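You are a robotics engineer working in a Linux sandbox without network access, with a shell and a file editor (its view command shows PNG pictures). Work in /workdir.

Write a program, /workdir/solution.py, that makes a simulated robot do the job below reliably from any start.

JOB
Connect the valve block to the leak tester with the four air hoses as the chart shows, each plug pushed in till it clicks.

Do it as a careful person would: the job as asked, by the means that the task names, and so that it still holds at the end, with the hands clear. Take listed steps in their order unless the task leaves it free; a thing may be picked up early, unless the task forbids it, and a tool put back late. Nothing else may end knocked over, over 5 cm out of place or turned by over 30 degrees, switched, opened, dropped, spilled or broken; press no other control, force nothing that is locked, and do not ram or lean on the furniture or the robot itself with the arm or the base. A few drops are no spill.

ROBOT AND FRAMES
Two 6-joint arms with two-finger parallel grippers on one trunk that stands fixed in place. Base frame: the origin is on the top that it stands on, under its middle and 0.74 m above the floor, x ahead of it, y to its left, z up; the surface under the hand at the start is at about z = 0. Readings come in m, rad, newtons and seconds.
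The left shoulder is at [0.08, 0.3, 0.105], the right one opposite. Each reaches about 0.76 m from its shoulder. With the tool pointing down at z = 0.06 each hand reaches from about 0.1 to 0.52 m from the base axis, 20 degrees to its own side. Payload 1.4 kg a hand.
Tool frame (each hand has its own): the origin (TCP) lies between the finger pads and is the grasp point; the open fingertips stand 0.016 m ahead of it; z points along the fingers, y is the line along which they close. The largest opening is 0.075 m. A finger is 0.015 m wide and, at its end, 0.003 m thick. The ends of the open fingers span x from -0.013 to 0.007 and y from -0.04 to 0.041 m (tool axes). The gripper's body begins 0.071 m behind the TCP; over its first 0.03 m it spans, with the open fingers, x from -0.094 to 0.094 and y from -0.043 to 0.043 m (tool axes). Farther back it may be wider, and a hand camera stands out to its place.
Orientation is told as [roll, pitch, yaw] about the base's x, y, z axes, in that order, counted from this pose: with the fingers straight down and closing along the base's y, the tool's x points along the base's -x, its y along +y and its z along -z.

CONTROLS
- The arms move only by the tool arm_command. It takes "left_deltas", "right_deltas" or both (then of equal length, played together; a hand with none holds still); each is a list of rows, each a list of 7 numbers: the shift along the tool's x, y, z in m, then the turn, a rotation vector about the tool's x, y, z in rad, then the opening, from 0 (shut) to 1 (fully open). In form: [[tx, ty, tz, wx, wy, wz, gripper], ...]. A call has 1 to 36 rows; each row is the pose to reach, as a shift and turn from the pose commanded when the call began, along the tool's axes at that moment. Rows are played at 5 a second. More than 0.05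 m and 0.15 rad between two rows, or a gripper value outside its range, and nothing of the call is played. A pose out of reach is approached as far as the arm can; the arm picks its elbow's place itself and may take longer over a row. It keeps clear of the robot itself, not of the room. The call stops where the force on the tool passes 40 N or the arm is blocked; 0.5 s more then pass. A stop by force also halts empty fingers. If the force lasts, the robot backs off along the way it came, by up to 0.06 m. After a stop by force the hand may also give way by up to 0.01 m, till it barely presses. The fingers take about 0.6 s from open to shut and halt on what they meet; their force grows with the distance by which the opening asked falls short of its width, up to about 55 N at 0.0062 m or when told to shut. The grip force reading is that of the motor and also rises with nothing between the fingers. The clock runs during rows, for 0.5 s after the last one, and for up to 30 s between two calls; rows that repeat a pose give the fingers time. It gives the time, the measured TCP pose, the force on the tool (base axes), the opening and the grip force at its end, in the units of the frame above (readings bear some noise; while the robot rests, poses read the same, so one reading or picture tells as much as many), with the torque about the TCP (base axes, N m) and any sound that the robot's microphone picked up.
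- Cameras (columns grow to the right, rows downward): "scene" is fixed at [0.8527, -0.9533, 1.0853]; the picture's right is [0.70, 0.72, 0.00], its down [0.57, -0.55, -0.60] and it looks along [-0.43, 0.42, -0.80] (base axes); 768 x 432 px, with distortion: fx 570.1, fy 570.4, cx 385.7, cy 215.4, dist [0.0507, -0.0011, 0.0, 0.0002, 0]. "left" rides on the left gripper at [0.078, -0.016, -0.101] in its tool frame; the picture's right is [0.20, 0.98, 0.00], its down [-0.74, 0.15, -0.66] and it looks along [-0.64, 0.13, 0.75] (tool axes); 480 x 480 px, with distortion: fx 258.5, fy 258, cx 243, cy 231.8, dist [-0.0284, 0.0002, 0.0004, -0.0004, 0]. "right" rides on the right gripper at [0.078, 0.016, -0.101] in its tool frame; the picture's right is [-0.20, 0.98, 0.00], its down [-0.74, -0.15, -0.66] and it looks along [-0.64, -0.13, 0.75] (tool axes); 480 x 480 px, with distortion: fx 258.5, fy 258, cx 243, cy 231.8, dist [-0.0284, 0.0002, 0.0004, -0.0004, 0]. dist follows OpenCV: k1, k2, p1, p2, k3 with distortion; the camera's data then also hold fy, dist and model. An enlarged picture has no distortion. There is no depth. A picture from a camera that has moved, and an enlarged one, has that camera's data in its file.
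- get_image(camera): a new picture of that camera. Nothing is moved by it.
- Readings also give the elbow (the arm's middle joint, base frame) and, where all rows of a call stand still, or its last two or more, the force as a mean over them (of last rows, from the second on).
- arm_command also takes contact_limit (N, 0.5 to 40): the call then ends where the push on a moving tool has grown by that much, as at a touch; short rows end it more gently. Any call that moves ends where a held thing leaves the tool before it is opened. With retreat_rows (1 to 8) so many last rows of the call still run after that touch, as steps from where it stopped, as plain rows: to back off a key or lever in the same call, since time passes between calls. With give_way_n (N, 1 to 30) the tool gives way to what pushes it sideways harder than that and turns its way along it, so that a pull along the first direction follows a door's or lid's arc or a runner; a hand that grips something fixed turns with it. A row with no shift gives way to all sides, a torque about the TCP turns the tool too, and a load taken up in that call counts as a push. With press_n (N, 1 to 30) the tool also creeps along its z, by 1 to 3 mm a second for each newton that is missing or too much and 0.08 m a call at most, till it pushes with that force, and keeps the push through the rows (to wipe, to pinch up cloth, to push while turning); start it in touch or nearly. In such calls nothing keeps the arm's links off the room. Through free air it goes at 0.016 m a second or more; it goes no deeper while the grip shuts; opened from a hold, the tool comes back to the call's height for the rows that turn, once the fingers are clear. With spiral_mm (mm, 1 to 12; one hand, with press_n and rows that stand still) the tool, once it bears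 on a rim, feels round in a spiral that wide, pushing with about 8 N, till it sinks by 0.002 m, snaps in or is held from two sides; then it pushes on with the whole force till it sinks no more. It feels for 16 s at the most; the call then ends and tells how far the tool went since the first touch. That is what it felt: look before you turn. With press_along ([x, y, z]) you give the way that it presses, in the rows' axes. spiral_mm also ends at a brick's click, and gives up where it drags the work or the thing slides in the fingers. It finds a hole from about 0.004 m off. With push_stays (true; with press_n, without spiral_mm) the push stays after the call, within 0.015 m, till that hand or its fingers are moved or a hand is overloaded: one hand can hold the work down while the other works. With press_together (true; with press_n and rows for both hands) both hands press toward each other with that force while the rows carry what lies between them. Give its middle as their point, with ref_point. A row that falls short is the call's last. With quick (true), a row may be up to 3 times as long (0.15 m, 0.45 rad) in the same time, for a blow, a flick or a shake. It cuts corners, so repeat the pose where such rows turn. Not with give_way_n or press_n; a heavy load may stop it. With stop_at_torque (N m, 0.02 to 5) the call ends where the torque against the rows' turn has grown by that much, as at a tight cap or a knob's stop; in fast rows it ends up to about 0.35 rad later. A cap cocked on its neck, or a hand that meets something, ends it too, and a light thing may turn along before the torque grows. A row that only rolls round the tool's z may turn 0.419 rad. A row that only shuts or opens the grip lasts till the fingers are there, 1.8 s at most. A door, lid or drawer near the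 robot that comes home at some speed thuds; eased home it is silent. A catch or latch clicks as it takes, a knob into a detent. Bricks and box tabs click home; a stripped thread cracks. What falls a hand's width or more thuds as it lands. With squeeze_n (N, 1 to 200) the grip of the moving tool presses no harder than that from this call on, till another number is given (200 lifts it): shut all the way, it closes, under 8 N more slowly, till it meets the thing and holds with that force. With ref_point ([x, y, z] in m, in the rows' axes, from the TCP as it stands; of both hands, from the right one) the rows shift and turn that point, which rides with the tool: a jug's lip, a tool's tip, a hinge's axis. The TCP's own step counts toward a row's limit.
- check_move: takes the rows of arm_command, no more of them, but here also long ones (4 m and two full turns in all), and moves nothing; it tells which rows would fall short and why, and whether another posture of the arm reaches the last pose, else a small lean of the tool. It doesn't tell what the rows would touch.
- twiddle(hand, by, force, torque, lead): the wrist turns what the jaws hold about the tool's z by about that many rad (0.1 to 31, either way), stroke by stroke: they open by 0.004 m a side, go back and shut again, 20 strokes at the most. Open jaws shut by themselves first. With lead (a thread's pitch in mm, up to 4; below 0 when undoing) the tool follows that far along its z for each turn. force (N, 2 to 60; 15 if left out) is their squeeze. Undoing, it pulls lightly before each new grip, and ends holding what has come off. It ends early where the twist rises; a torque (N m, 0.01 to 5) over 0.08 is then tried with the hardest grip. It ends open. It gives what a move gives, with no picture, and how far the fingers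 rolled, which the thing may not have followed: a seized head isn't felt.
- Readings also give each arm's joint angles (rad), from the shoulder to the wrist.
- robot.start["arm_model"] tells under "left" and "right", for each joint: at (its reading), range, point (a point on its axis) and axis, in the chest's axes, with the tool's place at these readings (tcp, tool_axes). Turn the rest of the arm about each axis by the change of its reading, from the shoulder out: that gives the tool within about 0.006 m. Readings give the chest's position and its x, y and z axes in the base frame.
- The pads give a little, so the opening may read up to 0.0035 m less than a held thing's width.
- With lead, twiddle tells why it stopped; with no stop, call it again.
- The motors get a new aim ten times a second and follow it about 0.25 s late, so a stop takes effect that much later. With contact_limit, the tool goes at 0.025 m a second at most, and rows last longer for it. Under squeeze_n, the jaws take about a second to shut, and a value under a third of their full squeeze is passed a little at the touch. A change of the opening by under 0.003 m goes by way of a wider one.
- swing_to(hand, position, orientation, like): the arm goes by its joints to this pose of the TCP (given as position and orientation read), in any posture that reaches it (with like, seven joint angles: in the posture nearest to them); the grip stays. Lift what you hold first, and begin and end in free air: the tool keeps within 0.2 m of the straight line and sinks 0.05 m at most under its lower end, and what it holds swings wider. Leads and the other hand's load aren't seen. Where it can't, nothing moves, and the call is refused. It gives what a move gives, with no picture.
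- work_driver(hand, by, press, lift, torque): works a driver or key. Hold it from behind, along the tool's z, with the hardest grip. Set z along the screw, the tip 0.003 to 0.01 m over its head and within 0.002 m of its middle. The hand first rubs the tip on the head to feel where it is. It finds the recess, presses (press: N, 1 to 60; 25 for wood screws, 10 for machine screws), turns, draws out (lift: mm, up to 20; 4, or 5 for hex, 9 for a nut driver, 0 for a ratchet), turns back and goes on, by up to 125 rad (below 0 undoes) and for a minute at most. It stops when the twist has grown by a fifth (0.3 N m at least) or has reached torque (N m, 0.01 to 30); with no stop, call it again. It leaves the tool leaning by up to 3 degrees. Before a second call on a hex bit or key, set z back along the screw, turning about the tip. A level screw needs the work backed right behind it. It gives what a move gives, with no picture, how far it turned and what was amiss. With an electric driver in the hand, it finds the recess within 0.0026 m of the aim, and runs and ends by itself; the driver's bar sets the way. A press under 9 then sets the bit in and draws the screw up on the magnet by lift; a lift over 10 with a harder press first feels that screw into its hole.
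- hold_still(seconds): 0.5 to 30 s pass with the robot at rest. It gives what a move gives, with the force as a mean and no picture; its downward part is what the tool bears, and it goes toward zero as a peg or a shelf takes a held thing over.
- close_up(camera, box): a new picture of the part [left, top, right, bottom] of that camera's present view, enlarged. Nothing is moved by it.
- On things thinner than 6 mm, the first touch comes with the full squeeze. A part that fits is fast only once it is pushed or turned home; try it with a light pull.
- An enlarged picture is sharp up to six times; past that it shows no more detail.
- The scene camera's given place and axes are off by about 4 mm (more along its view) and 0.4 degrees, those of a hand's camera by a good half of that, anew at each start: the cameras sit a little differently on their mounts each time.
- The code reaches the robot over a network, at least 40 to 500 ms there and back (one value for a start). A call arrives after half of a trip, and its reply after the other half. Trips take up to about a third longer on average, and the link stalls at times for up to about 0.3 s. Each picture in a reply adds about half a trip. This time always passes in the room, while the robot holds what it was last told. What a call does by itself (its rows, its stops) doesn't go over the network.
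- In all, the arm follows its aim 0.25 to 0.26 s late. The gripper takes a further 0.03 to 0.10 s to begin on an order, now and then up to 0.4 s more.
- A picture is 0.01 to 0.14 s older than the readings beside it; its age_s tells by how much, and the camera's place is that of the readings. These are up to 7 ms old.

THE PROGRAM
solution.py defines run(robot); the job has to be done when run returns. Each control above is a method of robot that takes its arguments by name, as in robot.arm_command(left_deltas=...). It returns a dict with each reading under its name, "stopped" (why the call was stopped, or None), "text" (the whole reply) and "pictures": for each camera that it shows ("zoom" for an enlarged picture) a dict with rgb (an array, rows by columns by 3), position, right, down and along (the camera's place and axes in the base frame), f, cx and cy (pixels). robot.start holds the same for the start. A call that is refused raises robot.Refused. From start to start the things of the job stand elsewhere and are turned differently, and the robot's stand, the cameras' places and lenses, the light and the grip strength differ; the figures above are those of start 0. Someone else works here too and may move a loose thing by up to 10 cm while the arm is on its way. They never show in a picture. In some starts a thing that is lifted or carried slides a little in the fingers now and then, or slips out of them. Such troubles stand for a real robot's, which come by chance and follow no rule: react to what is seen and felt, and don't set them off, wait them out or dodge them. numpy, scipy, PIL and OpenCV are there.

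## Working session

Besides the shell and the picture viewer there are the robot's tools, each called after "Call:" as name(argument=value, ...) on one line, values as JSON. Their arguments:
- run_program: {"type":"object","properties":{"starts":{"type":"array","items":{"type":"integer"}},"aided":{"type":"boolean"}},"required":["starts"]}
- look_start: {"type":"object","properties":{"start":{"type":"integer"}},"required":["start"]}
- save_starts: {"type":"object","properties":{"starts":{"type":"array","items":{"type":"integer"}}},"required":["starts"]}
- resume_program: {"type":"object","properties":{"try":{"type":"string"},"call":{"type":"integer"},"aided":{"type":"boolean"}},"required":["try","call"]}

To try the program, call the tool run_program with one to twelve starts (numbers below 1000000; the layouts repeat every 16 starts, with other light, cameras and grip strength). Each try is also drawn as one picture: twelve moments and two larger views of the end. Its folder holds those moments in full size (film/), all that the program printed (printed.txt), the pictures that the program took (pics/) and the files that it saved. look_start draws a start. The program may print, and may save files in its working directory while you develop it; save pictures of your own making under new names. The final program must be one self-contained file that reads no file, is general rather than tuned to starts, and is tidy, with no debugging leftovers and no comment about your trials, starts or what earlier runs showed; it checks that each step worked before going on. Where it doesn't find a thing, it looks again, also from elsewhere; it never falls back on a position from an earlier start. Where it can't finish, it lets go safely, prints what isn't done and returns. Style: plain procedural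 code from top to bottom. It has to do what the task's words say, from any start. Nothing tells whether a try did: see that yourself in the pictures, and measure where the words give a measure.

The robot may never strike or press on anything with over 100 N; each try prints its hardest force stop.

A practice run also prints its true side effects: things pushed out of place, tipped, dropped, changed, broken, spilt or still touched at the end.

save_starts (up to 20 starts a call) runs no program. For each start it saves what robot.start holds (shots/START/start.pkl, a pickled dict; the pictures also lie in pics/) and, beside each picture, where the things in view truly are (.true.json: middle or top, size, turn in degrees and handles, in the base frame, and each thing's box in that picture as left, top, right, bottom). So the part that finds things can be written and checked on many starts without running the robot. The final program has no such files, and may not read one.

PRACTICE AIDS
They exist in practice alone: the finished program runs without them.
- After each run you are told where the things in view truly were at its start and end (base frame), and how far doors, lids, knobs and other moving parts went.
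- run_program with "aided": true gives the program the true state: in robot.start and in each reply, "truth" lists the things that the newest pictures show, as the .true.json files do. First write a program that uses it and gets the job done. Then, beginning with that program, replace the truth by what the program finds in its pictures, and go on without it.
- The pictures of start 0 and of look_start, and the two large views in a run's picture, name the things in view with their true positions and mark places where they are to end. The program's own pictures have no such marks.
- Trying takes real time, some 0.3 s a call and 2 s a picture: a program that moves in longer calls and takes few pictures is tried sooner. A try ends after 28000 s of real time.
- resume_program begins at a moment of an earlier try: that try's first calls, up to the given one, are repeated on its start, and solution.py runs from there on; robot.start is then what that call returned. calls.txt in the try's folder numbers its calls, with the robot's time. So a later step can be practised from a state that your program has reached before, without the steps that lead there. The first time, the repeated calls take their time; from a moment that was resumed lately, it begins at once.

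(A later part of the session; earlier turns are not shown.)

```bash
cd /workdir/dev; cat p5_plan.py
```

```text
# ---------------------------------------------------------------- planning

PLUG_WIDTH = 0.015
HOSE_WIDTH = 0.0065
HOSE_LENGTH = 0.6
BENCH_EDGE = 0.315      # in front of the ports
HOSE_REACH = 0.5        # how far from its fastened end the free end of a hose is laid
FACE_AHEAD = 0.016      # of the TCP, for the front face of a well gripped plug
GRIP_PITCH = 0.06
RELEASE_OPENING = 0.024
STAND_OFF = 0.04        # of a plug's tip before its port
HOVER = 0.05
PUSH = 18.0
PLUG_BOXES = [((0.0, -0.0075, -0.0075), (0.045, 0.0075, 0.0075)), ((0.045, -0.005, -0.015), (0.085, 0.005, 0.003))]
CHART_BOX = ((-0.21, -0.171, 0.0), (0.21, 0.129, 0.02))
WAYS = {"plug in": 0, "move plug": 1.8, "move hose": 3.5, "haul": 0}      # to get on with a job, and their costs
MAP_CELL = 0.002
MAP_AREA = np.array([[-0.1, -0.56], [0.37, 0.56]])      # where hoses are looked for, in the frame of the row


def shortfall(value, wanted):
    """0 where the value is as large as wanted, rising to 1 as it falls to zero."""
    return np.maximum(1 - value / wanted, 0) ** 2


def from_row(bot, points):
    """How far the points lie in front of the ports, and how far to the left of the row's middle."""
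    local = (points - bot["row"][0]) @ bot["row"][1]
    return local[..., 0], local[..., 1]


def unit_pose(bot, name):
    return placed(bot["row"], SIDE * UNIT_PLACES[name]), bot["row"][1]


def port_pose(pose, index):
    return placed(pose, SIDE * PORT_PLACES[index]), pose[1]


def beside(aside, ports):
    """How far places along the row lie outside the stretch that the ports span."""
    places = [UNIT_PLACES[name] + PORT_PLACES[index] for name, index in ports]
    return np.abs(aside - np.clip(aside, min(places), max(places))) if places else np.inf


def obstacles(bot):
    """Boxes round the chart, the units, and the plugs that are in with the first stretch of their hoses."""
    boxes = [(unit_pose(bot, name), *np.array(box)) for name in PORTS for box in UNIT_BOXES[name]] if bot["row"] else []
    boxes += [(port_pose(unit_pose(bot, name), index), *np.array(box))
              for name, index in bot["done"] for box in PLUG_BOXES]
    if bot["chart"]:
        boxes.append((bot["chart"], *np.array(CHART_BOX)))
    return boxes


def usual_tip(pitch):
    """Where the tip of a well gripped plug lies in the tool's frame."""
    return np.array([FACE_AHEAD, 0, 0.009]) + PLUG_TIP * np.array([np.cos(pitch), 0, np.sin(pitch)])


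def plugging_pose(port, tip, pitch, roll, gap):
    """Tool pose that brings a plug's tip, given in the tool's frame, that far in front of a port."""
    R = port[1] @ tool_axes(np.pi, pitch, roll)
    return placed(port, AHEAD * gap) - R @ tip, R


def plan_plugging(bot, hand, name, index, pitch):
    """Cost and roll about the port's axis of the best way to push in a plug gripped at that pitch, or None."""
    arm, port, rolls = bot["arm"][hand], port_pose(unit_pose(bot, name), index), np.radians(np.arange(-37.5, 31, 2.5))
    far, home = (inverse(arm, *plugging_pose(port, usual_tip(pitch), pitch, rolls, gap))
                 for gap in (STAND_OFF, -PLUG_TIP))
    room = np.minimum(slack(arm, far), slack(arm, home))
    headroom = slack(arm, lean(arm, home, port[0], port[1] @ AHEAD * -PUSH)) + 0.15
    clear = clearance(arm, np.array([far, home]), RELEASE_OPENING, obstacles(bot)).min(0) + 0.003
    cost = shortfall(room, 0.35) + shortfall(headroom, 0.3) + shortfall(clear, 0.012) + rolls ** 2
    cost[(room < 0.05) | (headroom < 0) | (clear < 0)] = np.inf
    return (cost.min(), rolls[cost.argmin()]) if np.isfinite(cost.min()) else None


def bench_pose(centre, R, opening):
    """Place of the TCP at which the fingers stand on the bench on both sides of centre."""
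    ahead = FACE_AHEAD - PLUG_BODY / 2
    depth = (fingertip_drop(R, opening) - centre[..., 2] + ahead * R[..., 2, 0]) / -R[..., 2, 2]
    return centre - R[..., 0] * ahead - R[..., 2] * depth[..., None]


def on_map(bot, layer, points):
    """Values of a layer of the bench's map at the points."""
    return sample(layer, (np.stack(from_row(bot, points), -1) - MAP_AREA[0]) / MAP_CELL)


def other_hoses(bot, colour):
    return np.max([layer for other, layer in bot["map"].items() if other != colour], axis=0)


def trace_hose(bot, colour, start):
    """Points along a hose, a centimetre apart, from near start as far as it lies on the bench, also under others."""
    own = cv2.GaussianBlur(bot["map"][colour], (0, 0), 1) * (from_row(bot, bot["cells"])[0] < BENCH_EDGE)
    if own.max() < 0.3:
        return np.zeros((0, 3))
    passable = cv2.dilate(np.maximum(own, other_hoses(bot, colour)), np.ones((7, 7))) > 0.25
    passable |= bot["unseen"] & (cv2.dilate(own, np.ones((41, 41))) > 0.3)
    cells, shown = bot["cells"][passable], np.minimum(own[passable], 0.6)
    steps = KDTree(cells).sparse_distance_matrix(KDTree(cells), 2.3 * MAP_CELL, output_type="coo_matrix")
    steps.data /= 0.1 + shown[steps.row] * shown[steps.col] * 4
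    first = np.argmin(np.linalg.norm(cells - start, axis=1) + (shown < 0.3))
    far, before = csgraph.dijkstra(steps.tocsr(), indices=first, return_predecessors=True)
    gain = np.zeros(len(cells))
    for k in np.argsort(far)[1:np.isfinite(far).sum()]:
        gain[k] = gain[before[k]] + shown[k] - 0.2
    path = [gain.argmax()]
    while path[-1] != first:
        path.append(before[path[-1]])
    points = cells[path[::-1]]
    arcs = np.r_[0, np.cumsum(np.linalg.norm(np.diff(points, axis=0), axis=1))]
    return np.array([np.interp(np.arange(0, arcs[-1], 0.01), arcs, values) for values in points.T]).T


def fastened_at(bot, colour):
    """Where the hose leaves its plug that is in, or None."""
    return next((placed(port_pose(unit_pose(bot, name), index), AHEAD * 0.05)
                 for (name, index), fastened in bot["done"].items() if fastened == colour), None)


def spots_along(bot, colour, start):
    """Spots at which a hose can be gripped, as things that point to start and lie so far behind it."""
    points, spots = trace_hose(bot, colour, start), []
    for k in range(2, len(points) - 2, 2):
        if from_row(bot, points[k])[0] < BENCH_EDGE - 0.015 and on_map(bot, bot["map"][colour], points[k]) > 0.3:
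            spots.append({"centre": points[k], "heading": heading_of(points[k - 2] - points[k + 2]), "colour": colour,
                          "width": HOSE_WIDTH, "behind": 0.01 * k + np.linalg.norm(points[0] - start)})
    return spots


def spots_behind(bot, colour, plug):
    """Spots of a hose behind its plug. For a plug that was not seen (None), they are found from the other end."""
    ends = [end["centre"] for end in [plug] + bot["plugs"][colour] if end] + [fastened_at(bot, colour)]
    spots = [] if ends[0] is None else spots_along(bot, colour, ends[0])
    if not plug:
        spots = [dict(spot, heading=spot["heading"] + np.pi, behind=max(HOSE_LENGTH - spot["behind"], 0.04))
                 for spot in spots[::-1]]
    return [spot for spot in spots if 0.035 < spot["behind"] < 0.42]


def spots_at_edge(bot, colour, plug):
    """Spots of a hose just inside the bench's edge, if its end seems to hang over that.

    Such a hose arches, so it lies nearer to the camera than the map has it.
    """
    overhang = from_row(bot, plug["centre"])[0] - BENCH_EDGE if plug else np.inf
    if overhang < 0.03 and plug["score"] > (0.75 if overhang < 0 else 0.84):      # a hanging plug looks too small
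        return []
    at_edge = (np.abs(from_row(bot, bot["cells"])[0] - (BENCH_EDGE - 0.014)) < 0.007) & (bot["map"][colour] > 0.4)
    if at_edge.sum() < 5:
        return []
    spots, eye = spots_along(bot, colour, bot["cells"][at_edge][at_edge.sum() // 2]), bot["mapped from"]
    outward = heading_of(bot["row"][1][:, 0])
    return [dict(spot, centre=spot["centre"] + (eye - spot["centre"]) * min(0.4 * spot["behind"], 0.025) / eye[2],
                 heading=outward + 0.6 * wrap(spot["heading"] - outward),
                 hanging=HOSE_LENGTH - spots[-1]["behind"] + spot["behind"])
            for spot in spots if spot["behind"] < 0.15 and np.cos(spot["heading"] - outward) > -0.3]


def lying_on(bot, colour):
    """For each colour of hose that lies across a loose one, the points at which it does."""
    points = trace_hose(bot, colour, bot["plugs"][colour][0]["centre"]) if bot["plugs"][colour] else []
    if len(points) < 2:
        return {}
    points = np.linspace(points[:-1], points[1:], 5, endpoint=False)
    gaps = on_map(bot, bot["map"][colour], points) < 0.15
    crossings = {other: points[gaps & (on_map(bot, bot["map"][other], points) > 0.5)] for other in COLOURS}
    return {other: places for other, places in crossings.items() if len(places) > 1}


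def first_crossing(bot, plug, lower, upper):
    """How far from the plug the hose of one colour first lies across that of another."""
    places = bot["across"][lower].get(upper)
    return np.linalg.norm(places - plug["centre"], axis=1).min() if plug and places is not None else np.inf


def pins_end(bot, job, other):
    """Whether the other hose is the upper one where it crosses the job's hose nearest to the plug."""
    plug = plug_for(bot, job)
    return first_crossing(bot, plug, job[2], other) < first_crossing(bot, plug, other, job[2])


def hoses_lifted(bot, job, thing):
    """How many connected hoses lie between a gripped spot and the plug. Dragged from under them, a hose kinks."""
    return sum(first_crossing(bot, plug_for(bot, job), job[2], other) < thing["behind"]
               for other in set(bot["done"].values()))


def plan_grip(bot, hand, thing, way, flip):
    """The best way to take a thing (a plug, or a spot of a hose) off the bench, or None.

    flip is the heading of the hand's camera side, counted from that of the thing.
    """
    arm, is_plug = bot["arm"][hand], thing["width"] == PLUG_WIDTH
    if way == "plug in":
        choices = np.radians(np.arange(-25, 26, 5)), [GRIP_PITCH], np.radians(np.arange(-20, 21, 5))
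    else:
        most_roll = 20 + 10 * (from_row(bot, thing["centre"])[0] < 0.06) if is_plug else 10
        choices = [np.radians(np.arange(-most, most + 1, step)) for most, step in ((40, 10), (35, 5), (most_roll, 5))]
    askew, pitch, roll, play = combinations(*choices, [0.035, 0.05] if way == "haul" else [0.009, 0.016])
    R = tool_axes(thing["heading"] + flip + askew, pitch, roll)
    opening = thing["width"] / np.cos(askew) + 0.018 * np.abs(np.tan(askew)) + play
    position = bench_pose(thing["centre"], R, opening)
    q, above = inverse(arm, position, R), inverse(arm, position + UP * HOVER, R)
    room = np.minimum(slack(arm, q), slack(arm, above) + 0.1)
    cost = (askew / 0.45) ** 2 + (roll / 0.4) ** 2 + (pitch / 0.6) ** 2 + 2 * shortfall(room, 0.25) \
        + 0.4 * (play < play.max())
    best = [k for k in np.argsort(cost) if room[k] > 0.1][:2500 if is_plug else 600]
    if not best:
        return None
    boxes, clear = obstacles(bot), np.zeros(len(best))
    for size in np.unique(opening[best]):
        same = opening[best] == size
        clear[same] = clearance(arm, np.array([q[best][same], above[best][same]]), size, boxes).min(0)
    along, across = combinations(np.linspace(-0.008, 0.008, 5), np.linspace(-1, 1, 15))
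    towards = heading_of(R[best, :, 1])[:, None]
    spots = thing["centre"] + level(towards) * (across * (opening[best, None] / 2 + 0.004))[..., None] \
        + level(towards + np.pi / 2) * along[:, None]
    crowding = np.minimum(8 * on_map(bot, other_hoses(bot, thing["colour"]), spots).mean(1), 1)
    cost = np.where(clear > 0.005, cost[best] + 4 * shortfall(clear, 0.018) + 5 * crowding, np.inf)
    if not np.isfinite(cost.min()):
        return None
    k = best[cost.argmin()]
    return {"hand": hand, "thing": thing, "cost": cost.min(), "pose": (position[k], R[k]),
            "opening": opening[k], "flip": flip, "pitch": pitch[k]}


def strain(bot, job, centre, heading):
    """By how much the hose tends to turn the job's plug if that is laid so; nan where it cannot lie so."""
    own, anchor = plug_for(bot, job), fastened_at(bot, job[2])
    if anchor is None:
        ends = [plug["centre"] for plug in bot["plugs"][job[2]] if plug is not own]
        angle = wrap(heading_of(centre - ends[0]) - heading) if ends else 0 * heading
        return np.where(np.abs(angle) < 1.3, angle, np.nan)
    chord = (centre - anchor) * [1, 1, 0]
    length = np.linalg.norm(chord, axis=-1)
    angle = wrap(heading_of(chord) + np.sign(chord @ bot["row"][1][:, 1]) * (2.36 - 3.3 * length) - heading)
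    return np.where((length < HOSE_REACH) & (length > 0.28) & (np.abs(angle) < 1.3), angle, np.nan)


def handy_places(bot, job, shunned=()):
    """Centres and headings at which to lay a plug so that it can be taken for the job, and how awkward each is.

    It is to lie clear of the hoses that are in, and of those that will be in the shunned ports.
    """
    name, index, colour = job
    x, y, heading = combinations(np.arange(-0.04, 0.24, 0.02), np.arange(-0.36, 0.47, 0.015),
                                 np.radians(np.arange(0, 360, 20)))
    centre = placed(bot["row"], np.c_[x, y, 0 * x + PLUG_HEIGHT - PORT_HEIGHT])
    angle = strain(bot, job, centre, heading)
    x, y, heading, centre, angle = (values[np.isfinite(angle)] for values in (x, y, heading, centre, angle))
    cost, boxes = np.full(len(x), np.inf), obstacles(bot)
    for hand in HANDS:
        arm, plugging = bot["arm"][hand], plan_plugging(bot, hand, name, index, GRIP_PITCH)
        for roll, askew in itertools.product((0, -0.2, 0.2), (0, -0.25, 0.25)) if plugging else ():
            q = inverse(arm, centre + UP * 0.009, tool_axes(heading + 0.3 * angle + askew, GRIP_PITCH, roll))
            fits = slack(arm, q) > 0.1
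            clear = clearance(arm, q[fits], RELEASE_OPENING, boxes)
            awkward = plugging[0] + (roll / 0.4) ** 2 + (askew / 0.3) ** 2 + 2 * shortfall(slack(arm, q[fits]), 0.35) \
                + 3 * shortfall(clear, 0.025)
            cost[fits] = np.minimum(cost[fits], np.where(clear > 0, awkward, np.inf))
    scene, round_it = bot["robot"].start["pictures"]["scene"], centre + level(np.arange(4) * np.pi / 2)[:, None] * 0.025
    cost += 2 * np.mean(hidden(bot, scene, round_it) | ~in_view(scene, project(scene, round_it)), axis=0)
    free = cv2.distanceTransform((other_hoses(bot, colour) < 0.3).astype(np.uint8), cv2.DIST_L2, 3) * MAP_CELL
    axis = centre[:, None] + level(heading)[:, None] * np.linspace(-0.025, 0.025, 6)[:, None]
    from_ports = np.hypot(np.maximum(x, 0), np.maximum(np.abs(y) - 4 * PORT_STEP, 0))
    cost += 5 * shortfall(on_map(bot, free, axis).min(1), 0.035) + 0.15 * angle ** 2 + 3 * shortfall(from_ports, 0.12)
    cost += 15 * np.maximum(x - 0.12, 0)      # nearer the bench's edge
    cost += 3 * (y * np.sign(UNIT_PLACES[name]) < -PORT_STEP)      # before the other unit, or beyond it
    cost += 4 * shortfall(beside(y, [*bot["done"], *shunned]), 0.08)
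    for place, pointed in bot["laid"].get(job, [])[1:]:      # where laying it has not been enough
        unlike = np.linalg.norm((centre - place)[:, :2], axis=1) + 0.04 * np.abs(wrap(heading - pointed))
        cost += 3 * shortfall(unlike, 0.2)
    return [values[np.isfinite(cost)] for values in (centre, heading, cost)]


def peril(ahead):
    """How near the bench's edge things lie, at the most: 0 well clear of it, 1 at about a hand's width."""
    return np.clip((np.max(ahead, initial=0) - 0.16) / 0.08, 0, 1.5)


def hose_peril(bot, colour):
    """The peril of a whole hose. It is greatest before the ports, where loops swing outward as they form."""
    ahead, aside = from_row(bot, bot["cells"][bot["map"][colour] > 0.5])
    return peril((ahead - 0.5 * np.maximum(np.abs(aside) - 0.22, 0))[ahead < BENCH_EDGE - 0.007])


def over(position, thing):
    """From where the hand comes down to lay a thing: the higher, the more hose trails from it."""
    return position + UP * (HOVER + 0.25 * thing["behind"])


def plan_laying(bot, grip, places):
    """Cost and tool poses of the best way to lay the gripped thing so that its plug lies at one of the places."""
    arm, thing = bot["arm"][grip["hand"]], grip["thing"]
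    k, roll, tilt = combinations(np.argsort(places[2])[:2000 + int(15000 * thing["behind"])],
                                 np.radians([-36, -18, 0, 18, 36]), [-0.5, -0.25, 0, 0.25])
    centre, heading, cost = (values[k] for values in places)
    R = tool_axes(heading + grip["flip"], grip["pitch"] + tilt, roll)
    spot = centre - level(heading) * thing["behind"]
    height = 0.004 + 0.02 * np.abs(tilt[:, None]) + 0.08 * thing["behind"]
    position = bench_pose(spot, R, thing["width"]) + UP * height
    q, above = inverse(arm, position, R), inverse(arm, over(position, thing), R)
    room, way = np.minimum(slack(arm, q), slack(arm, above) + 0.05), np.linalg.norm(spot - thing["centre"], axis=1)
    if thing["colour"] in bot["done"].values():
        chord = over(position, thing) - fastened_at(bot, thing["colour"])
        stretch = np.linalg.norm([chord * [1, 1, 0], chord], axis=-1) / (HOSE_LENGTH - thing["behind"])
        cost = cost + 100 * thing["behind"] ** 2 * np.maximum(0.75 - stretch[0], 0)      # a buckled hose springs back
        room[stretch[1] > 0.9] = 0
    twist = (q - inverse(arm, *grip["pose"])) @ [1, 0, 0, 0, 0, -1]
    cost = cost + shortfall(room, 0.2) + 0.8 * roll ** 2 + 2 * tilt ** 2 + 2 * way + 2 * shortfall(way, 0.04) \
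        + 0.15 * twist ** 2 + (twist / 2) ** 6
    cost += 20 * np.maximum(-0.05 - from_row(bot, spot)[0], 0)      # the hose would be drawn across the units
    for end in (plug["centre"] for plug in bot["plugs"][thing["colour"]]):
        before, after = np.linalg.norm(end - thing["centre"]), np.linalg.norm(end - spot, axis=1)
        if before > 0.3:      # the hose's far end may be shoved off the bench, or dragged before the ports
            (ahead, aside), dragged = from_row(bot, end), np.maximum(after - max(before, 0.58 - thing["behind"]), 0)
            cost += (8 + 25 * peril(ahead)) * np.maximum(before - after, 0)
            cost += 4 * np.clip(0.27 + dragged - abs(aside), 0, dragged)
    best = np.argsort(cost)
    best = best[room[best] > 0.05][:1500]
    if not len(best):
        return None
    clear = clearance(arm, np.array([q[best], above[best]]), RELEASE_OPENING, obstacles(bot)).min(0)
    cost = np.where(clear > 0.005, cost[best] + 2 * shortfall(clear, 0.015), np.inf)
    k = best[cost.argmin()]
    return (cost.min(), [(over(position[k], thing), R[k]), (position[k], R[k])]) if np.isfinite(cost.min()) else None


def plan_hauling(bot, grip, name):
    """Cost and tool poses for hauling in a hanging end: it is lifted, turned along the row and laid toward a unit."""
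    arm, thing, side = bot["arm"][grip["hand"]], grip["thing"], np.sign(UNIT_PLACES[name])
    anchor = fastened_at(bot, thing["colour"])
    if anchor is None:
        anchor, wanted = placed(bot["row"], [0.13, from_row(bot, thing["centre"])[1], 0]), 1.85 * side
        height = np.clip(thing["hanging"], 0.22, 0.33)
        shifts = height * np.array([[0, 0, 1], [0, 0.7 * side, 0.7], [0, side, 0]])
    else:
        leash = min(0.93 * np.linalg.norm(thing["centre"] - anchor), 0.25)
        wanted = heading_of(bot["row"][1][:, 0]) + 1.7 * side - thing["heading"]
        shifts = leash * np.array([unit([0.15, 0, 1]), unit([0.3, 0.8 * side, 0.5]), unit([0.3, side, 0.1])])
    swing, pitch, roll = combinations(*[np.radians(np.arange(-60, 61, 15))] * 3)
    R = tool_axes(heading_of(grip["pose"][1][:, 0]) + wanted + swing, pitch, roll)
    total, poses = 0, []
    for position in placed((anchor, bot["row"][1]), shifts):
        q = inverse(arm, position, R)
        room, clear = slack(arm, q), clearance(arm, q, RELEASE_OPENING, obstacles(bot))
        cost = swing ** 2 + (pitch - grip["pitch"]) ** 2 + roll ** 2 + shortfall(room, 0.3) + shortfall(clear, 0.03)
        cost[(room < 0.05) | (clear < 0.008)] = np.inf
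        total, poses = total + cost.min(), poses + [(position, R[cost.argmin()])]
    return (total, poses) if np.isfinite(total) else None


def plug_for(bot, job):
    """The loose plug that is to go into the job's port, or None where it was not seen."""
    name, _, colour = job
    plugs = bot["plugs"][colour]
    if colour in bot["done"].values():
        return plugs[0] if plugs else None
    towards = [np.sign(UNIT_PLACES[name]) * from_row(bot, plug["centre"])[1] for plug in plugs]
    return plugs[np.argmax(towards)] if len(plugs) > 1 or sum(towards) > 0 else None


def postponement(bot, job, way, jobs):
    """The cost of taking this step before others.

    An end that was laid ready is plugged in next. A hose that is begun comes before a new one. Of new ones, the
    uppermost is first; then one near the bench's edge; then the one that the others least have to wind round.
    Of its two ends, that near the edge or before the ports is first.
    """
    colour, own, ends = job[2], plug_for(bot, job), bot["plugs"][job[2]]
    cost = (20 * max(0.7 - own["score"], 0) if own else 2) + 1.2 * bot["tries"].count((job, way))
    if bot["moved"]:
        cost += 3 * (job != bot["moved"]) + 3 * (colour != bot["moved"][2])
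    if colour in bot["done"].values() or not ends:
        return cost
    ports = {name: index for name, index, other in jobs if other == colour}
    for name, index, other in (each for each in jobs if each[2] != colour):
        begun, above = other in bot["done"].values(), other in bot["across"][colour]
        cost += 12 * begun + 1.2 * ((index - ports[name]) * UNIT_PLACES[name] < 0)
        cost += 8 * (above and colour not in bot["across"][other])
        cost += 4 * (above and begun and way == "plug in" and job not in bot["laid"])      # they are untwined first
    cost += min(8 * (max(bot["peril"][other] for _, _, other in jobs) ** 2 - bot["peril"][colour] ** 2), 10)
    for end in (plug for plug in ends if own and plug is not own):
        ahead, aside = from_row(bot, np.array([own["centre"], end["centre"]]))
        cost += 6 * max(peril(ahead[1]) ** 2 - peril(ahead[0]) ** 2 * (way != "plug in"), 0)
        cost += 30 * max(min(abs(aside[0]), 0.28) - abs(aside[1]), 0)
    return cost


def same_thing(thing, other):
    return thing["colour"] == other["colour"] and np.linalg.norm(thing["centre"] - other["centre"]) < 0.025


def things_to_grip(bot, job, way):
    plug = plug_for(bot, job)
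    if way == "haul":
        return spots_at_edge(bot, job[2], plug)
    if way == "move hose":
        return spots_behind(bot, job[2], plug)
    return [plug] if plug and from_row(bot, plug["centre"])[0] < BENCH_EDGE - 0.01 else []


def plan_step(bot, jobs, steps, shunned=()):
    """The best of the steps, each a job and one of WAYS, with the grip and what follows it; or None."""
    best, places = (np.inf, None), {}
    for base, job, way in sorted((WAYS[way] + postponement(bot, job, way, jobs), job, way) for job, way in steps):
        if base > best[0]:
            break
        flips = [0] if way == "plug in" else [0, np.pi]
        for thing, hand, flip in itertools.product(things_to_grip(bot, job, way), HANDS, flips):
            cost = base + 8 * thing["behind"] + 1.2 * hoses_lifted(bot, job, thing) \
                + 0.5 * bot["failed"].count((job, hand)) + sum(same_thing(thing, missed) for missed in bot["missed"])
            grip = cost < best[0] and plan_grip(bot, hand, thing, way, flip)
            if not grip or cost + grip["cost"] >= best[0]:
                continue
            if way == "plug in":
                then = plan_plugging(bot, hand, *job[:2], GRIP_PITCH)
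            elif way == "haul":
                then = plan_hauling(bot, grip, job[0])
            else:
                places[job] = places.get(job) or handy_places(bot, job, shunned)
                then = plan_laying(bot, grip, places[job])
            if then and cost + grip["cost"] + then[0] / 2 < best[0]:
                best = (cost + grip["cost"] + then[0] / 2, (job, way, grip, then[1]))
    return best[1]


def plan_clearing(bot, jobs, colour):
    """A step that lays aside a plug which the hose of that colour would hem in once it is connected, or None."""
    ports, steps = [job[:2] for job in jobs if job[2] == colour], []
    for job in jobs:
        plug = plug_for(bot, job)
        if plug and plug["score"] > 0.75 and job[2] != colour and bot["tries"].count((job, "move plug")) < 2:
            ahead, aside = from_row(bot, plug["centre"])
            if np.hypot(max(ahead - 0.04, 0), beside(aside, ports)) < 0.064:
                steps.append((job, "move plug"))
    return plan_step(bot, jobs, steps, ports)
```

```bash
cd /workdir/dev; cat t30.py; echo ------; cat top.py; echo -----; cat dbg.py; echo ----; cat x.py; cat build.sh; ls
```

```text
from lib import *
# replan offline at a step of a run: t30.py run picname(s) ; uses saved scene pictures
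import re,lib
s=pickle.load(open('../shots/0/start.pkl','rb'))
class R: start=s
JOBS=[('tester',0,'red'),('tester',1,'green'),('tester',2,'blue'),('tester',3,'yellow'),('valve',0,'blue'),('valve',1,'red'),('valve',2,'yellow'),('valve',3,'green')]
def pose_s(R): return np.degrees(Rotation.from_matrix(R@TOOL_DOWN).as_euler('ZXY'))[[0,2,1]].__add__([180,0,0]).round().tolist()
def at_step(run,N):
    pics=[]; n=0
    for l in open('../runs/%s/log.txt'%run):
        m=re.match(r'\s+#(\d+) pic (\S+_sz?) ',l)
        if m: pics.append(m.group(2))
        if l.startswith(('plan_step ((','final')):
            n+=1
            if n==N: break
    ds=[load('../runs/%s/%s'%(run,p)) for p in pics[-3:]]; bot=make_bot(R); d=ds[0]; bot.update(row=d['row'],chart=d['chart'],done=dict(d['done']))
    for h in HANDS: bot['arm'][h]['at']=d.get('at',{h:UPRIGHT})[h]
    it=iter([dict(x['pic'],position=x['pic']['position']+x['shift']) for x in ds]); lib.look=lambda *a:next(it); survey(bot,'scene'); return bot
def replan(bot):
    lib.viewpoints=lambda b:['scene']; keep=lib.survey; lib.survey=lambda *a:None
    r=next_step(bot,[j for j in JOBS if j[:2] not in bot['done']]); lib.survey=keep; return r
def show(r): print(r and (r[:2],r[2]['hand'],'%.2f'%r[2]['cost'],mm(r[2]['thing']['centre'][:2]),round(np.degrees(r[2]['thing']['heading'])),pose_s(r[2]['pose'][1]),np.degrees(r[3]).round() if r[1]=='plug in' else [(mm(p[0]),pose_s(p[1])) for p in r[3]]))
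if __name__=='__main__':
  for a in sys.argv[1:]:
    run,N,*drop=a.split(':'); bot=at_step(run,int(N))
    for k in drop: bot['done'].pop(('tester',int(k)-1))
    t=time.time(); show(replan(bot)); print('   %.1fs'%(time.time()-t))
------
from lib import *
import re
run=sys.argv[1]; which=[int(a) for a in sys.argv[2:]]
S=[]; pics=[]
for l in open('../runs/%s/log.txt'%run):
    m=re.match(r'\s+#(\d+) pic (\S+_sz?) ',l)
    if m: pics.append(m.group(2))
    if l.startswith('plan_step (('): S.append((pics[-3:],l))
    if l.startswith('final'): S.append((pics[-3:],''))
ims=[]
X,Y=np.meshgrid(np.arange(0.27,0.72,0.0018),np.arange(-0.78,0.25,0.0018),indexing='ij'); G=np.stack([X,Y,0*X+0.005],-1)
for n,(names,l) in enumerate(S,1):
    if which and n not in which: continue
    im=None
    for nm in names:
        d=load('../runs/%s/%s'%(run,nm)); p=dict(d['pic']); p['position']=p['position']+d['shift']; uv=project(p,G); v=sample(p['rgb'],uv); m=in_view(p,uv)
        if im is None: im=v
        im[m]=v[m]
    im=(255*(im[:,:,::-1]/np.percentile(im,97)).clip(0,1)**0.8).astype(np.uint8).copy()
    px=lambda x,y:(int((y/1000+0.78)/0.0018),int((x/1000-0.27)/0.0018))
    m=re.search(r"\(\('(\w+)', (\d), '(\w+)'\), '([\w ]+)'\), '(\w+)'.*?\[(\S+), (\S+)\] ",l)
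    if m:
        a=px(float(m.group(6)),float(m.group(7))); cv2.circle(im,a,10,(255,0,255),1)
        t=re.search(r'-> \[(\S+), (\S+),',l)
        if t: cv2.arrowedLine(im,a,px(float(t.group(1)),float(t.group(2))),(255,0,255),1,tipLength=0.05)
        cv2.putText(im,'%d %s%d %s %s %s'%(n,m.group(1)[0],int(m.group(2))+1,m.group(3),m.group(4),m.group(5)),(4,244),0,0.5,(255,255,255),1)
    ims.append(im)
while len(ims)%3: ims.append(0*ims[0])
cv2.imwrite('../view/a.png',np.vstack([np.hstack(ims[k:k+3]) for k in range(0,len(ims),3)]))
-----


import builtins, pickle, time, traceback
LOG=open('log.txt','w'); T0=time.time()
def log(*a): builtins.print(*a,file=LOG,flush=True)
def mm(v): return (np.asarray(v)*1000).round(1).tolist()
def deg(R): return np.degrees(turn_of(R)).round(1).tolist()
NSNAP=[0]; TRUTH={}; NCALL=[0]; STEPS=[0]; MAXSTEPS=99
_call=call; LAST={}; _look=look
def look(bot,camera,box=None):
    p=_look(bot,camera,box); NSNAP[0]+=1; name='%03d_%s%s'%(NSNAP[0],camera[0],'' if box is None else 'z'); q=dict(p); q.pop('rgb')
    pickle.dump(dict(pic=q,read={k:v for k,v in bot['reading'].items() if k not in('pictures','arm_model','truth')},truth=LAST['r'].get('truth'),mount=bot['mount'],shift=np.zeros(3),row=bot['row'],chart=bot['chart'],done=dict(bot['done']),at={h:bot['arm'][h]['at'] for h in HANDS}),open(name+'.pkl','wb'))
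    cv2.imwrite(name+'.png',p['rgb'][:,:,::-1]); log('    #%d pic'%NCALL[0],name,'')
    if any('snap' not in e and 'heard' in e for e in LAST['extra']): log('!! ',LAST['extra'])
    return p
def call(bot,control,**a):
    t=time.time(); r=_call(bot,control,**a); NCALL[0]+=1
    if r.get('truth'): TRUTH['now']=r['truth']
    extra=[l[:230] for l in r['text'].split('\n') if not l.startswith(('left_','right_','chest','clock','right joints','left joints','stops so far'))]
    if control in('get_image','close_up'): LAST.update(r=r,extra=extra)
    else:
        h=a.get('hand') or ('left' if 'left_deltas' in a else 'right')
        log('    #%d t=%.1f (%.0fs) %s %s n=%d'%(NCALL[0],r['clock'],time.time()-t,control[:5],h[0],len(a.get(h+'_deltas',[]))),mm(bot['pose'][h][0]),'F',r[h+'_force'],'op',r[h+'_opening'],extra or '')
        if any('snap' not in e and not e.startswith('hardest press') for e in extra): log('!! ',extra)
    return r
_nudge=nudge
def nudge(bot,hand,position,R,*a,**k):
    q0=bot['q'][hand]; ok=_nudge(bot,hand,position,R,*a,**k); p,A=bot['pose'][hand]; q=inverse(bot['arm'][hand],p,A)
    log('      nudge miss',mm(p-position),deg(A@R.T),'dq',((q-q0)*1000).round().astype(int).tolist(),'trail',((bot['aim'][hand]-q)*1000).round().astype(int).tolist(),'q',q.round(2).tolist())
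    return ok
def true_near(p):
    T=[t for t in TRUTH.get('now',[]) if t['name'].endswith('hose plug')]
    t=min(T,key=lambda t:np.linalg.norm(np.array(t['centre'])-p),default=None)
    return ('true',t['name'][0],mm(t['centre']),t['tilt']) if t else ''
def watch(name,show,indent='  '):
    f=globals()[name]
    def g(*a,**k):
        r=f(*a,**k)
        try: log(indent+name,*show(r,*a))
        except Exception: log(indent+name,'?',traceback.format_exc()[-200:])
        return r
    globals()[name]=g
def thing_s(t): return t and '%s %s %d deg %.2f b%.2f'%(t['colour'],mm(t['centre'][:2]),np.degrees(t['heading']),t.get('score',0),t['behind'])
def pose_s(R): return 'R(h,p,r)=%s'%np.degrees(Rotation.from_matrix(R@TOOL_DOWN).as_euler('ZXY'))[[0,2,1]].__add__([180,0,0]).round().tolist()
watch('locate_units',lambda r,bot:[r,bot['row'] and mm(bot['row'][0]),bot['row'] and deg(bot['row'][1]),mm(bot['scene shift'])],'')
watch('calibrate',lambda r,bot,h:[h,((UPRIGHT-bot['arm'][h]['at'])*1000).round().tolist()],'')
watch('learn_wiring',lambda r,bot:[r,bot['chart'] and mm(bot['chart'][0])],'')
watch('survey',lambda r,bot,c:[c]+['%s(%d,%d,%d,%.2f)'%(k[0],*(1000*p['centre'][:2]),np.degrees(p['heading']),p['score']) for k,v in bot['plugs'].items() for p in v]+['%s<%s'%(k[0],''.join(c[0] for c in v)) for k,v in bot['across'].items() if v],'')
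_do=do_step
def do_step(bot,*r):
    log('plan_step',*PS(r)); return _do(bot,*r)
_pc=plan_clearing
def plan_clearing(bot,jobs,*a):
    r=_pc(bot,jobs,*a)
    if r: log('clearing for',a)
    return r
PS=(lambda r,*a:[r and (r[:2],r[2]['hand'],'cost %.2f op %.3f'%(r[2]['cost'],r[2]['opening']),thing_s(r[2]['thing']),pose_s(r[2]['pose'][1]),'-> roll %d'%np.degrees(r[3]) if r[1]=='plug in' else '-> %s %s'%(mm(r[3][-1][0]),pose_s(r[3][-1][1])))])
watch('sight',lambda r,bot,h,t,rad:[thing_s(r),true_near(t['centre'])])
watch('grip_on_bench',lambda r,bot,h,p,*a:[r,bot['reading'][h+'_opening'],'dz',mm(bot['pose'][h][0]-p),'F',bot['reading'][h+'_force']])
watch('touch_bench',lambda r,bot,h,p,*a:[r,'dz',mm(bot['pose'][h][0]-p)])
watch('find_held_plug',lambda r,*a:[mm(r[0][0]),deg(r[0][1]),'share %.2f'%r[1]],'    ')
watch('gripped_plug',lambda r,*a:[r and 'tip %s pitch %.1f ahead %.1f'%(mm(r[0]),np.degrees(r[1]),r[2]*1000)])
watch('sight_port',lambda r,bot,t:[r,mm(tip_place(bot,t)),'unit',mm(t['unit'][0]),deg(t['unit'][1]),'roll %d'%np.degrees(t['roll']),true_near(bot['pose'][t['hand']][0])])
watch('find_label',lambda r,*a:['%.2f n%d'%(max(SH),len(SH)),SH.clear() or ''],'    ')
SH=[]
_fl=fit_label
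def fit_label(*a):
    r=_fl(*a)
    if len(a)>3: SH.append(r[1])
    return r
watch('bear',lambda r,bot,t,p,f:[f,mm(r),bot['reading'][t['hand']+'_force'],'clicks',bot['clicks']])
for n in('take','line_up','push_home','plug_in','put_back','lay_down'): watch(n,lambda r,*a:[r],' ')
watch('check_ports',lambda r,bot:[len(bot['done']),bot['slid']],'')
watch('press_again',lambda r,bot,*a:[a],'')
watch('travel',lambda r,*a:[r],'    ')
watch('do_step',lambda r,bot,*a:[not bot['failed'],'t=%.0f real=%.0f call=%d'%(bot['reading']['clock'],time.time()-T0,NCALL[0])],'')
BOT=[]; _mb=make_bot
def make_bot(r):
    BOT.append(_mb(r)); return BOT[0]
_next=next_step
def next_step(*a):
    STEPS[0]+=1
    return _next(*a) if STEPS[0]<=MAXSTEPS else None
_run=run
def run(robot):
    try:
        _run(robot); survey(BOT[0],'scene'); log('final')
    except Exception: log(traceback.format_exc()); builtins.print('crashed')
----
MAXSTEPS=22
#!/bin/bash
# build.sh [extra files]: solution.py from the parts
cd /workdir/dev; cat p1_geom.py p2_motion.py p0_labels.py p3_vision.py p4_scene.py p5_plan.py p6_job.py "$@" > ../solution.py; python3 -m py_compile ../solution.py; python3 -m pyflakes ../solution.py 2>/dev/null
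T_tester.npy
T_valve.npy
base.py
build.sh
cal.pkl
cal0.py
cal1.py
cal2.py
cands.pkl
dbg.py
e1.py
e2.py
e3.py
e4.py
e5.py
e6.py
e7.py
e8.py
ed.py
film.py
fix1.py
fix10.py
fix11.py
fix12.py
fix13.py
fix14.py
fix15.py
fix16.py
fix17.py
fix18.py
fix19.py
fix2.py
fix20.py
fix21.py
fix22.py
fix23.py
fix24.py
fix25.py
fix26.py
fix27.py
fix28.py
fix3.py
fix4.py
fix5.py
fix6.py
fix7.py
fix8.py
fix9.py
ins.py
kin.py
lab.py
lab_emb.py
layouts.pkl
lib.py
log.txt
mklabels.py
mkres.py
mont.py
old
old_p1.py
old_p2.py
p0_labels.py
p1_geom.py
p2_motion.py
p3_vision.py
p4_scene.py
p5_plan.py
p6_job.py
plug.py
polys.pkl
res.py
rows.pkl
sl.sh
st.sh
step.sh
t1.py
t10.py
t11.py
t12.py
t13.py
t14.py
t15.py
t16.py
t17.py
t18.py
t19.py
t2.py
t20.py
t21.py
t22.py
t23.py
t24.py
t25.py
t26.py
t27.py
t28.py
t29.py
t3.py
t30.py
t31.py
t32.py
t33.py
t34.py
t35.py
t36.py
t37.py
t38.py
t39.py
t4.py
t40.py
t41.py
t42.py
t43.py
t44.py
t45.py
t46.py
t47.py
t48.py
t49.py
t5.py
t50.py
t51.py
t52.py
t53.py
t54.py
t55.py
t56.py
t57.py
t58.py
t6.py
t60.py
t61.pkl
t61.py
t62.py
t63.py
t64.py
t65.py
t66.py
t67.py
t7.py
t8.py
t9.py
top.py
tr.py
unitobs.pkl
views.pkl
x.py
x1.py
x2.py
x3.py
x4.py
x5.py
x6.py
```

```bash
cd /workdir/dev; cat lib.py; echo -----; cat mkres.py; echo -----; cat res.py; echo ----; cat x1.py; echo ----; cat x6.py; echo ----; cat t67.py; nproc; ls ../runs | wc -l; ls -d ../runs/0[345]* | tr '\n' ' '; cat ../runs/052_start304/pics/253_zoom.json; cat ../runs/052_start304/pics/252_scene.json; ls ../runs/052_start304/pics | sort -n | head -40 | tr '\n' ' '
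```

```text
import os,pickle,glob,json,sys,time
D='/workdir/dev/'
for _f in ('p1_geom','p2_motion','p0_labels','p3_vision','p4_scene','p5_plan','p6_job'):
    if os.path.exists(D+_f+'.py'): exec(compile(open(D+_f+'.py').read(),_f,'exec'))
from mont import mont
def load(f):
    f=os.path.splitext(f)[0]; d=pickle.load(open(f+'.pkl','rb'))
    if 'rgb' not in d['pic']: d['pic']['rgb']=cv2.imread(f+'.png')[:,:,::-1].copy()
    return d
def tool_of(d,h='right'): return read_pose(d['read'],h)
def dots(im,uv,c=(0,0,255),r=1):
    for u in np.reshape(uv,(-1,2)):
        if np.all(np.abs(u)<5000): cv2.circle(im,tuple(np.round(u*16).astype(int).tolist()),int(r*16),c,-1,cv2.LINE_AA,4)
def bgr(p): return p['rgb'][:,:,::-1].copy()
def fake_zoom(pic,box):
    w,h=pic['rgb'].shape[1::-1]; s=min(w/(box[2]-box[0]),h/(box[3]-box[1]),6); c=np.array([box[0]+box[2],box[1]+box[3]])/2
    z={k:pic[k] for k in('position','right','down','along')}; z['f']=pic['f']*s; z['cx']=w/2-(c[0]-pic['cx'])*s; z['cy']=h/2-(c[1]-pic['cy'])*s
    u,v=np.meshgrid(np.arange(w),np.arange(h)); rays=np.stack([(u-z['cx'])/z['f'],(v-z['cy'])/z['f'],0*u+1.],-1)@camera_axes(pic).T+pic['position']
    return z,rays
def replay(full0,zooms):
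    def look(bot,camera,box=None):
        bot['picture']=full=dict(full0,position=full0['position']+bot['scene shift'])
        if box is None: return full
        z,rays=fake_zoom(full0,box); z['rgb']=sample(full0['rgb'],project(full0,rays))
        for p in sorted(zooms,key=lambda p:p['f']):
            uv=project(p,rays); m=in_view(p,uv); z['rgb'][m]=sample(p['rgb'],uv)[m]
        return dict(z,position=full['position'])
    globals()['look']=look

def mm(v): return (np.asarray(v)*1000).round(1).tolist()
def deg(R): return np.degrees(turn_of(R)).round(1).tolist()
-----
# mkres.py run call : writes res.py, which rebuilds the program's knowledge for resume_program
import sys,re,pickle,numpy as np
run,N=sys.argv[1],int(sys.argv[2]); start=run.split('start')[1]
s=pickle.load(open('../shots/%s/start.pkl'%start,'rb'))
name=None
for l in open('../runs/%s/log.txt'%run):
    m=re.match(r'\s+#(\d+) pic (\S+) ',l)
    if m and int(m.group(1))>N and name is None: name=m.group(2)
    if l.startswith('locate_units'): shift=eval(re.findall(r'\[[^\]]*\]',l)[-1])
d=pickle.load(open('../runs/%s/%s.pkl'%(run,name),'rb'))
def lit(v):
    if isinstance(v,np.ndarray): return 'np.array(%r)'%v.tolist()
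    if isinstance(v,dict): return '{'+','.join('%r:%s'%(k,lit(x)) for k,x in v.items())+'}'
    if isinstance(v,tuple): return '('+','.join(lit(x) for x in v)+',)'
    if isinstance(v,np.generic): return repr(v.item())
    return repr(v)
st={k:v for k,v in s.items() if k not in('pictures','truth','text')}
pics={c:{k:v for k,v in p.items() if k!='rgb'} for c,p in s['pictures'].items()}
open('res.py','w').write('''
ST=%s
ST['pictures']=%s
for c,p in ST['pictures'].items(): p['rgb']=np.zeros((432,768,3) if c=='scene' else (480,480,3),np.uint8)
class Resumed:
    def __init__(s,r): s.r=r; s.start=ST
    def __getattr__(s,k): return getattr(s.r,k)
def resumed(robot):
    bot=make_bot(Resumed(robot)); bot.update(row=%s,chart=%s,done=%s); bot['scene shift']=np.array(%r)/1000
    for h,a in %s.items(): bot['arm'][h]['at']=a
    call(bot,'hold_still',seconds=0.5)
    reset_aims(bot)
    for h in HANDS: bot['opening'][h]=RELEASE_OPENING
    return bot
WIRING=[('tester',0,'red'),('tester',1,'green'),('tester',2,'blue'),('tester',3,'yellow'),('valve',0,'blue'),('valve',1,'red'),('valve',2,'yellow'),('valve',3,'green')]
'''%(lit(st),lit(pics),lit(d['row']),lit(d['chart']),lit(d['done']),shift,lit(d['at'])))
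print(name,d['done'])
-----

ST={'stopped':None,'clock':0.0,'left_position':[0.3973, 0.2941, 0.114],'left_orientation':[-0.012, 0.01, 0.003],'left_force':[-0.8, -0.1, -0.7],'left_torque':[0.0, 0.0, -0.01],'left_opening':0.0749,'left_grasp_force':0.2,'left_joint angles':[0.01, 0.436, 0.0, 1.335, 1.379, 1.559, 0.014],'left_elbow':[0.1927, 0.2971, 0.3456],'right_position':[0.1876, -0.63, 0.1173],'right_orientation':[-0.004, 0.009, -0.019],'right_force':[-0.6, -0.3, -0.8],'right_torque':[-0.02, 0.03, 0.02],'right_opening':0.0747,'right_grasp_force':0.1,'right_joint angles':[-1.087, 0.391, 0.0, 1.388, 1.365, 1.581, -1.068],'right_elbow':[0.1155, -0.4074, 0.3474],'chest position':[-0.0001, -0.0001, 0.105],'chest axes':[[1.0, 0.0, 0.0], [0.0, 1.0, 0.0], [0.0, 0.0, 1.0]],'arm_model':{'left':{'at':[0.01012, 0.43651, 0.0, 1.33588, 1.37933, 1.55823, 0.01414],'range':[[-2.58309, 3.01942], [-1.53589, 2.05949], [0.0, 0.0], [0.03491, 3.05433], [-1.53589, 1.53589], [0.03491, 3.10669], [-2.05949, 2.05949]],'point':[[0.06, 0.3, -0.0409], [0.08, 0.2998, 0.0], [0.08, 0.2998, 0.0], [0.1916, 0.2986, 0.2393], [0.4436, 0.2961, 0.249], [0.4824, 0.2957, 0.1747], [0.4425, 0.2957, 0.1398]],'axis':[[0.0, 0.0, -1.0], [0.0101, 0.9999, 0.0], [0.0, 0.0, 0.0], [0.0101, 0.9999, 0.0], [0.0101, 0.9999, 0.0], [0.9999, -0.0101, -0.01], [0.0102, 0.0124, 0.9999]],'slides':[False, False, False, False, False, False, False],'tcp':[0.3972, 0.2939, 0.0092],'tool_axes':[[-0.9999, -0.004, 0.0102], [-0.0042, 0.9999, -0.0124], [-0.0102, -0.0124, -0.9999]]},'right':{'at':[-1.08804, 0.39165, 0.0, 1.38719, 1.36415, 1.5804, -1.06849],'range':[[-2.58309, 3.01942], [-1.53589, 2.05949], [0.0, 0.0], [0.03491, 3.05433], [-1.53589, 1.53589], [0.03491, 3.10669], [-2.05949, 2.05949]],'point':[[0.06, -0.3, -0.0409], [0.0693, -0.3177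, 0.0], [0.0693, -0.3177, 0.0], [0.1161, -0.407, 0.244], [0.2331, -0.6303, 0.2521], [0.2514, -0.6652, 0.1781], [0.2327, -0.6303, 0.1428]],'axis':[[0.0, 0.0, 1.0], [0.8857, 0.4642, 0.0], [0.0, 0.0, 0.0], [0.8857, 0.4642, 0.0], [0.8857, 0.4642, 0.0], [-0.4642, 0.8857, 0.0014], [-0.0092, -0.0033, -1.0]],'slides':[False, False, False, False, False, False, False],'tcp':[0.1875, -0.6299, 0.0122],'tool_axes':[[-0.9998, 0.0197, 0.0091], [0.0196, 0.9998, -0.0034], [-0.0092, -0.0033, -1.0]]}}}
ST['pictures']={'scene':{'position':np.array([0.5849, -1.2378, 0.7502]),'right':np.array([0.9676, 0.2524, 0.0]),'down':np.array([0.158, -0.606, -0.7796]),'along':np.array([-0.1967, 0.7544, -0.6263]),'f':513.4,'cx':385.7,'cy':215.4,'fy':513.7,'dist':np.array([0.0507, -0.0011, 0.0, 0.0002, 0.0]),'model':'radial','age_s':0.106},'right':{'position':np.array([0.1108, -0.6125, 0.2185]),'right':np.array([0.2224, 0.9749, -0.0051]),'down':np.array([0.7416, -0.1658, 0.6501]),'along':np.array([0.633, -0.1484, -0.7598]),'f':258.5,'cx':243.0,'cy':231.8,'fy':258.0,'dist':np.array([-0.0284, 0.0002, 0.0004, -0.0004, 0.0]),'model':'radial','age_s':0.047},'left':{'position':np.array([0.3194, 0.2788, 0.2159]),'right':np.array([-0.2065, 0.9784, -0.01]),'down':np.array([0.7449, 0.1638, 0.6467]),'along':np.array([0.6344, 0.126, -0.7626]),'f':258.5,'cx':243.0,'cy':231.8,'fy':258.0,'dist':np.array([-0.0284, 0.0002, 0.0004, -0.0004, 0.0]),'model':'radial','age_s':0.034}}
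for c,p in ST['pictures'].items(): p['rgb']=np.zeros((432,768,3) if c=='scene' else (480,480,3),np.uint8)
class Resumed:
    def __init__(s,r): s.r=r; s.start=ST
    def __getattr__(s,k): return getattr(s.r,k)
def resumed(robot):
    bot=make_bot(Resumed(robot)); bot.update(row=(np.array([0.3221960399232763, -0.29981877087966674, 0.045]),np.array([[0.9999870166282888, -0.0050957408543199755, 0.0], [0.0050957408543199755, 0.9999870166282888, 0.0], [0.0, 0.0, 1.0]]),),chart=(np.array([0.05400000000000027, -0.6659999999999997, 0.115]),np.array([[6.123233995736766e-17, 0.49688013784373675, -0.8678191796776499], [1.0, 0.0, 5.313859903154579e-17], [0.0, -0.8678191796776499, -0.49688013784373675]]),),done={('tester', 0):'red',('valve', 2):'yellow',('tester', 3):'yellow'}); bot['scene shift']=np.array([-0.4, 1.5, -2.8])/1000
    for h,a in {'left':np.array([0.005750885471886156, 0.0012208973960326672, -0.0031806795118502606, 0.003000040182438266, 1.5692506041765066, -0.0076680270847663936]),'right':np.array([0.01803946798297537, -0.030707878230336307, 0.03309966506989263, -0.025590522769821888, 1.5868153951828492, -0.012448537322729897])}.items(): bot['arm'][h]['at']=a
    call(bot,'hold_still',seconds=0.5)
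    reset_aims(bot)
    for h in HANDS: bot['opening'][h]=RELEASE_OPENING
    return bot
WIRING=[('tester',0,'red'),('tester',1,'green'),('tester',2,'blue'),('tester',3,'yellow'),('valve',0,'blue'),('valve',1,'red'),('valve',2,'yellow'),('valve',3,'green')]
----
def run(robot):
  try:
    bot=resumed(robot); park_both(bot)
    connect(bot,WIRING)
    survey(bot,'scene'); log('final')
  except Exception: log(traceback.format_exc())
----
MAXSTEPS=5
----
from t30 import *
for N in (5,6,7,8):
    bot=at_step('049_start266',N); job=('valve',1,'red'); plug=plug_for(bot,job)
    print(N,mm(bot['row'][0]),deg(bot['row'][1]),'plug',plug and (plug['score'],mm(from_row(bot,plug['centre']))))
    for p in (plug,None):
        S=spots_at_edge(bot,'red',p); print('  ',[(mm(s['centre']),round(np.degrees(s['heading'])),[ (g:=plan_grip(bot,h,s,'haul',f)) and (round(g['cost'],1),(t:=plan_hauling(bot,g,'valve')) and round(t[0],1)) for h in HANDS for f in (0,np.pi)]) for s in S])
2
207
../runs/030_start122 ../runs/030_start80 ../runs/030_start81 ../runs/030_start82 ../runs/030_start83 ../runs/030_start85 ../runs/030_start88 ../runs/030_start90 ../runs/030_start91 ../runs/030_start92 ../runs/030_start94 ../runs/030_start95 ../runs/032_start92 ../runs/033_start92 ../runs/034_start92 ../runs/035_start123 ../runs/035_start124 ../runs/035_start127 ../runs/035_start129 ../runs/035_start130 ../runs/035_start131 ../runs/035_start136 ../runs/035_start137 ../runs/035_start138 ../runs/035_start140 ../runs/035_start145 ../runs/035_start156 ../runs/036_start132 ../runs/036_start133 ../runs/036_start134 ../runs/036_start135 ../runs/036_start139 ../runs/036_start141 ../runs/036_start142 ../runs/036_start143 ../runs/036_start144 ../runs/036_start152 ../runs/036_start154 ../runs/036_start172 ../runs/037_start160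 ../runs/037_start161 ../runs/037_start162 ../runs/037_start163 ../runs/037_start164 ../runs/037_start165 ../runs/037_start166 ../runs/037_start167 ../runs/037_start168 ../runs/037_start169 ../runs/037_start170 ../runs/037_start171 ../runs/039_start164 ../runs/040_start173 ../runs/040_start174 ../runs/040_start175 ../runs/040_start176 ../runs/040_start177 ../runs/040_start178 ../runs/040_start179 ../runs/040_start180 ../runs/040_start181 ../runs/040_start182 ../runs/040_start183 ../runs/040_start184 ../runs/041_start177 ../runs/041_start179 ../runs/042_start185 ../runs/042_start186 ../runs/042_start187 ../runs/042_start188 ../runs/042_start189 ../runs/042_start190 ../runs/042_start191 ../runs/042_start195 ../runs/042_start196 ../runs/042_start197 ../runs/042_start211 ../runs/042_start227 ../runs/043_start192 ../runs/043_start198 ../runs/043_start202 ../runs/043_start203 ../runs/043_start204 ../runs/043_start212 ../runs/043_start218 ../runs/043_start234 ../runs/043_start243 ../runs/043_start250 ../runs/043_start259 ../runs/043_start275 ../runs/045_start250 ../runs/046_start198 ../runs/047_start198 ../runs/048_start198 ../runs/049_start193 ../runs/049_start194 ../runs/049_start199 ../runs/049_start200 ../runs/049_start201 ../runs/049_start205 ../runs/049_start214 ../runs/049_start230 ../runs/049_start234 ../runs/049_start250 ../runs/049_start266 ../runs/049_start282 ../runs/051_start266 ../runs/052_start300 ../runs/052_start301 ../runs/052_start302 ../runs/052_start303 ../runs/052_start304 ../runs/052_start305 ../runs/052_start306 ../runs/052_start307 ../runs/052_start308 ../runs/052_start309 ../runs/052_start310 ../runs/052_start314 {"position": [1.4404, 0.5858, 0.9524], "right": [-0.6475, 0.7621, 0.0], "down": [0.3901, 0.3314, -0.8591], "along": [-0.6547, -0.5562, -0.5118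], "f": 1944.6, "cx": 626.1, "cy": 148.8, "age_s": 0.018}{"position": [1.4404, 0.5858, 0.9524], "right": [-0.6475, 0.7621, 0.0], "down": [0.3901, 0.3314, -0.8591], "along": [-0.6547, -0.5562, -0.5118], "f": 570.1, "cx": 385.7, "cy": 215.4, "fy": 570.4, "dist": [0.0507, -0.0011, 0.0, 0.0002, 0], "model": "radial", "age_s": 0.051}000_left.json 000_left.png 000_right.json 000_right.png 000_scene.json 000_scene.png 008_scene.json 008_scene.png 009_zoom.json 009_zoom.png 010_scene.json 010_scene.png 011_zoom.json 011_zoom.png 013_left.json 013_left.png 018_right.json 018_right.png 020_scene.json 020_scene.png 021_zoom.json 021_zoom.png 022_zoom.json 022_zoom.png 025_left.json 025_left.png 027_left.json 027_left.png 029_left.json 029_left.png 047_scene.json 047_scene.png 048_zoom.json 048_zoom.png 049_zoom.json 049_zoom.png 052_right.json 052_right.png 054_right.json 054_right.png 
```

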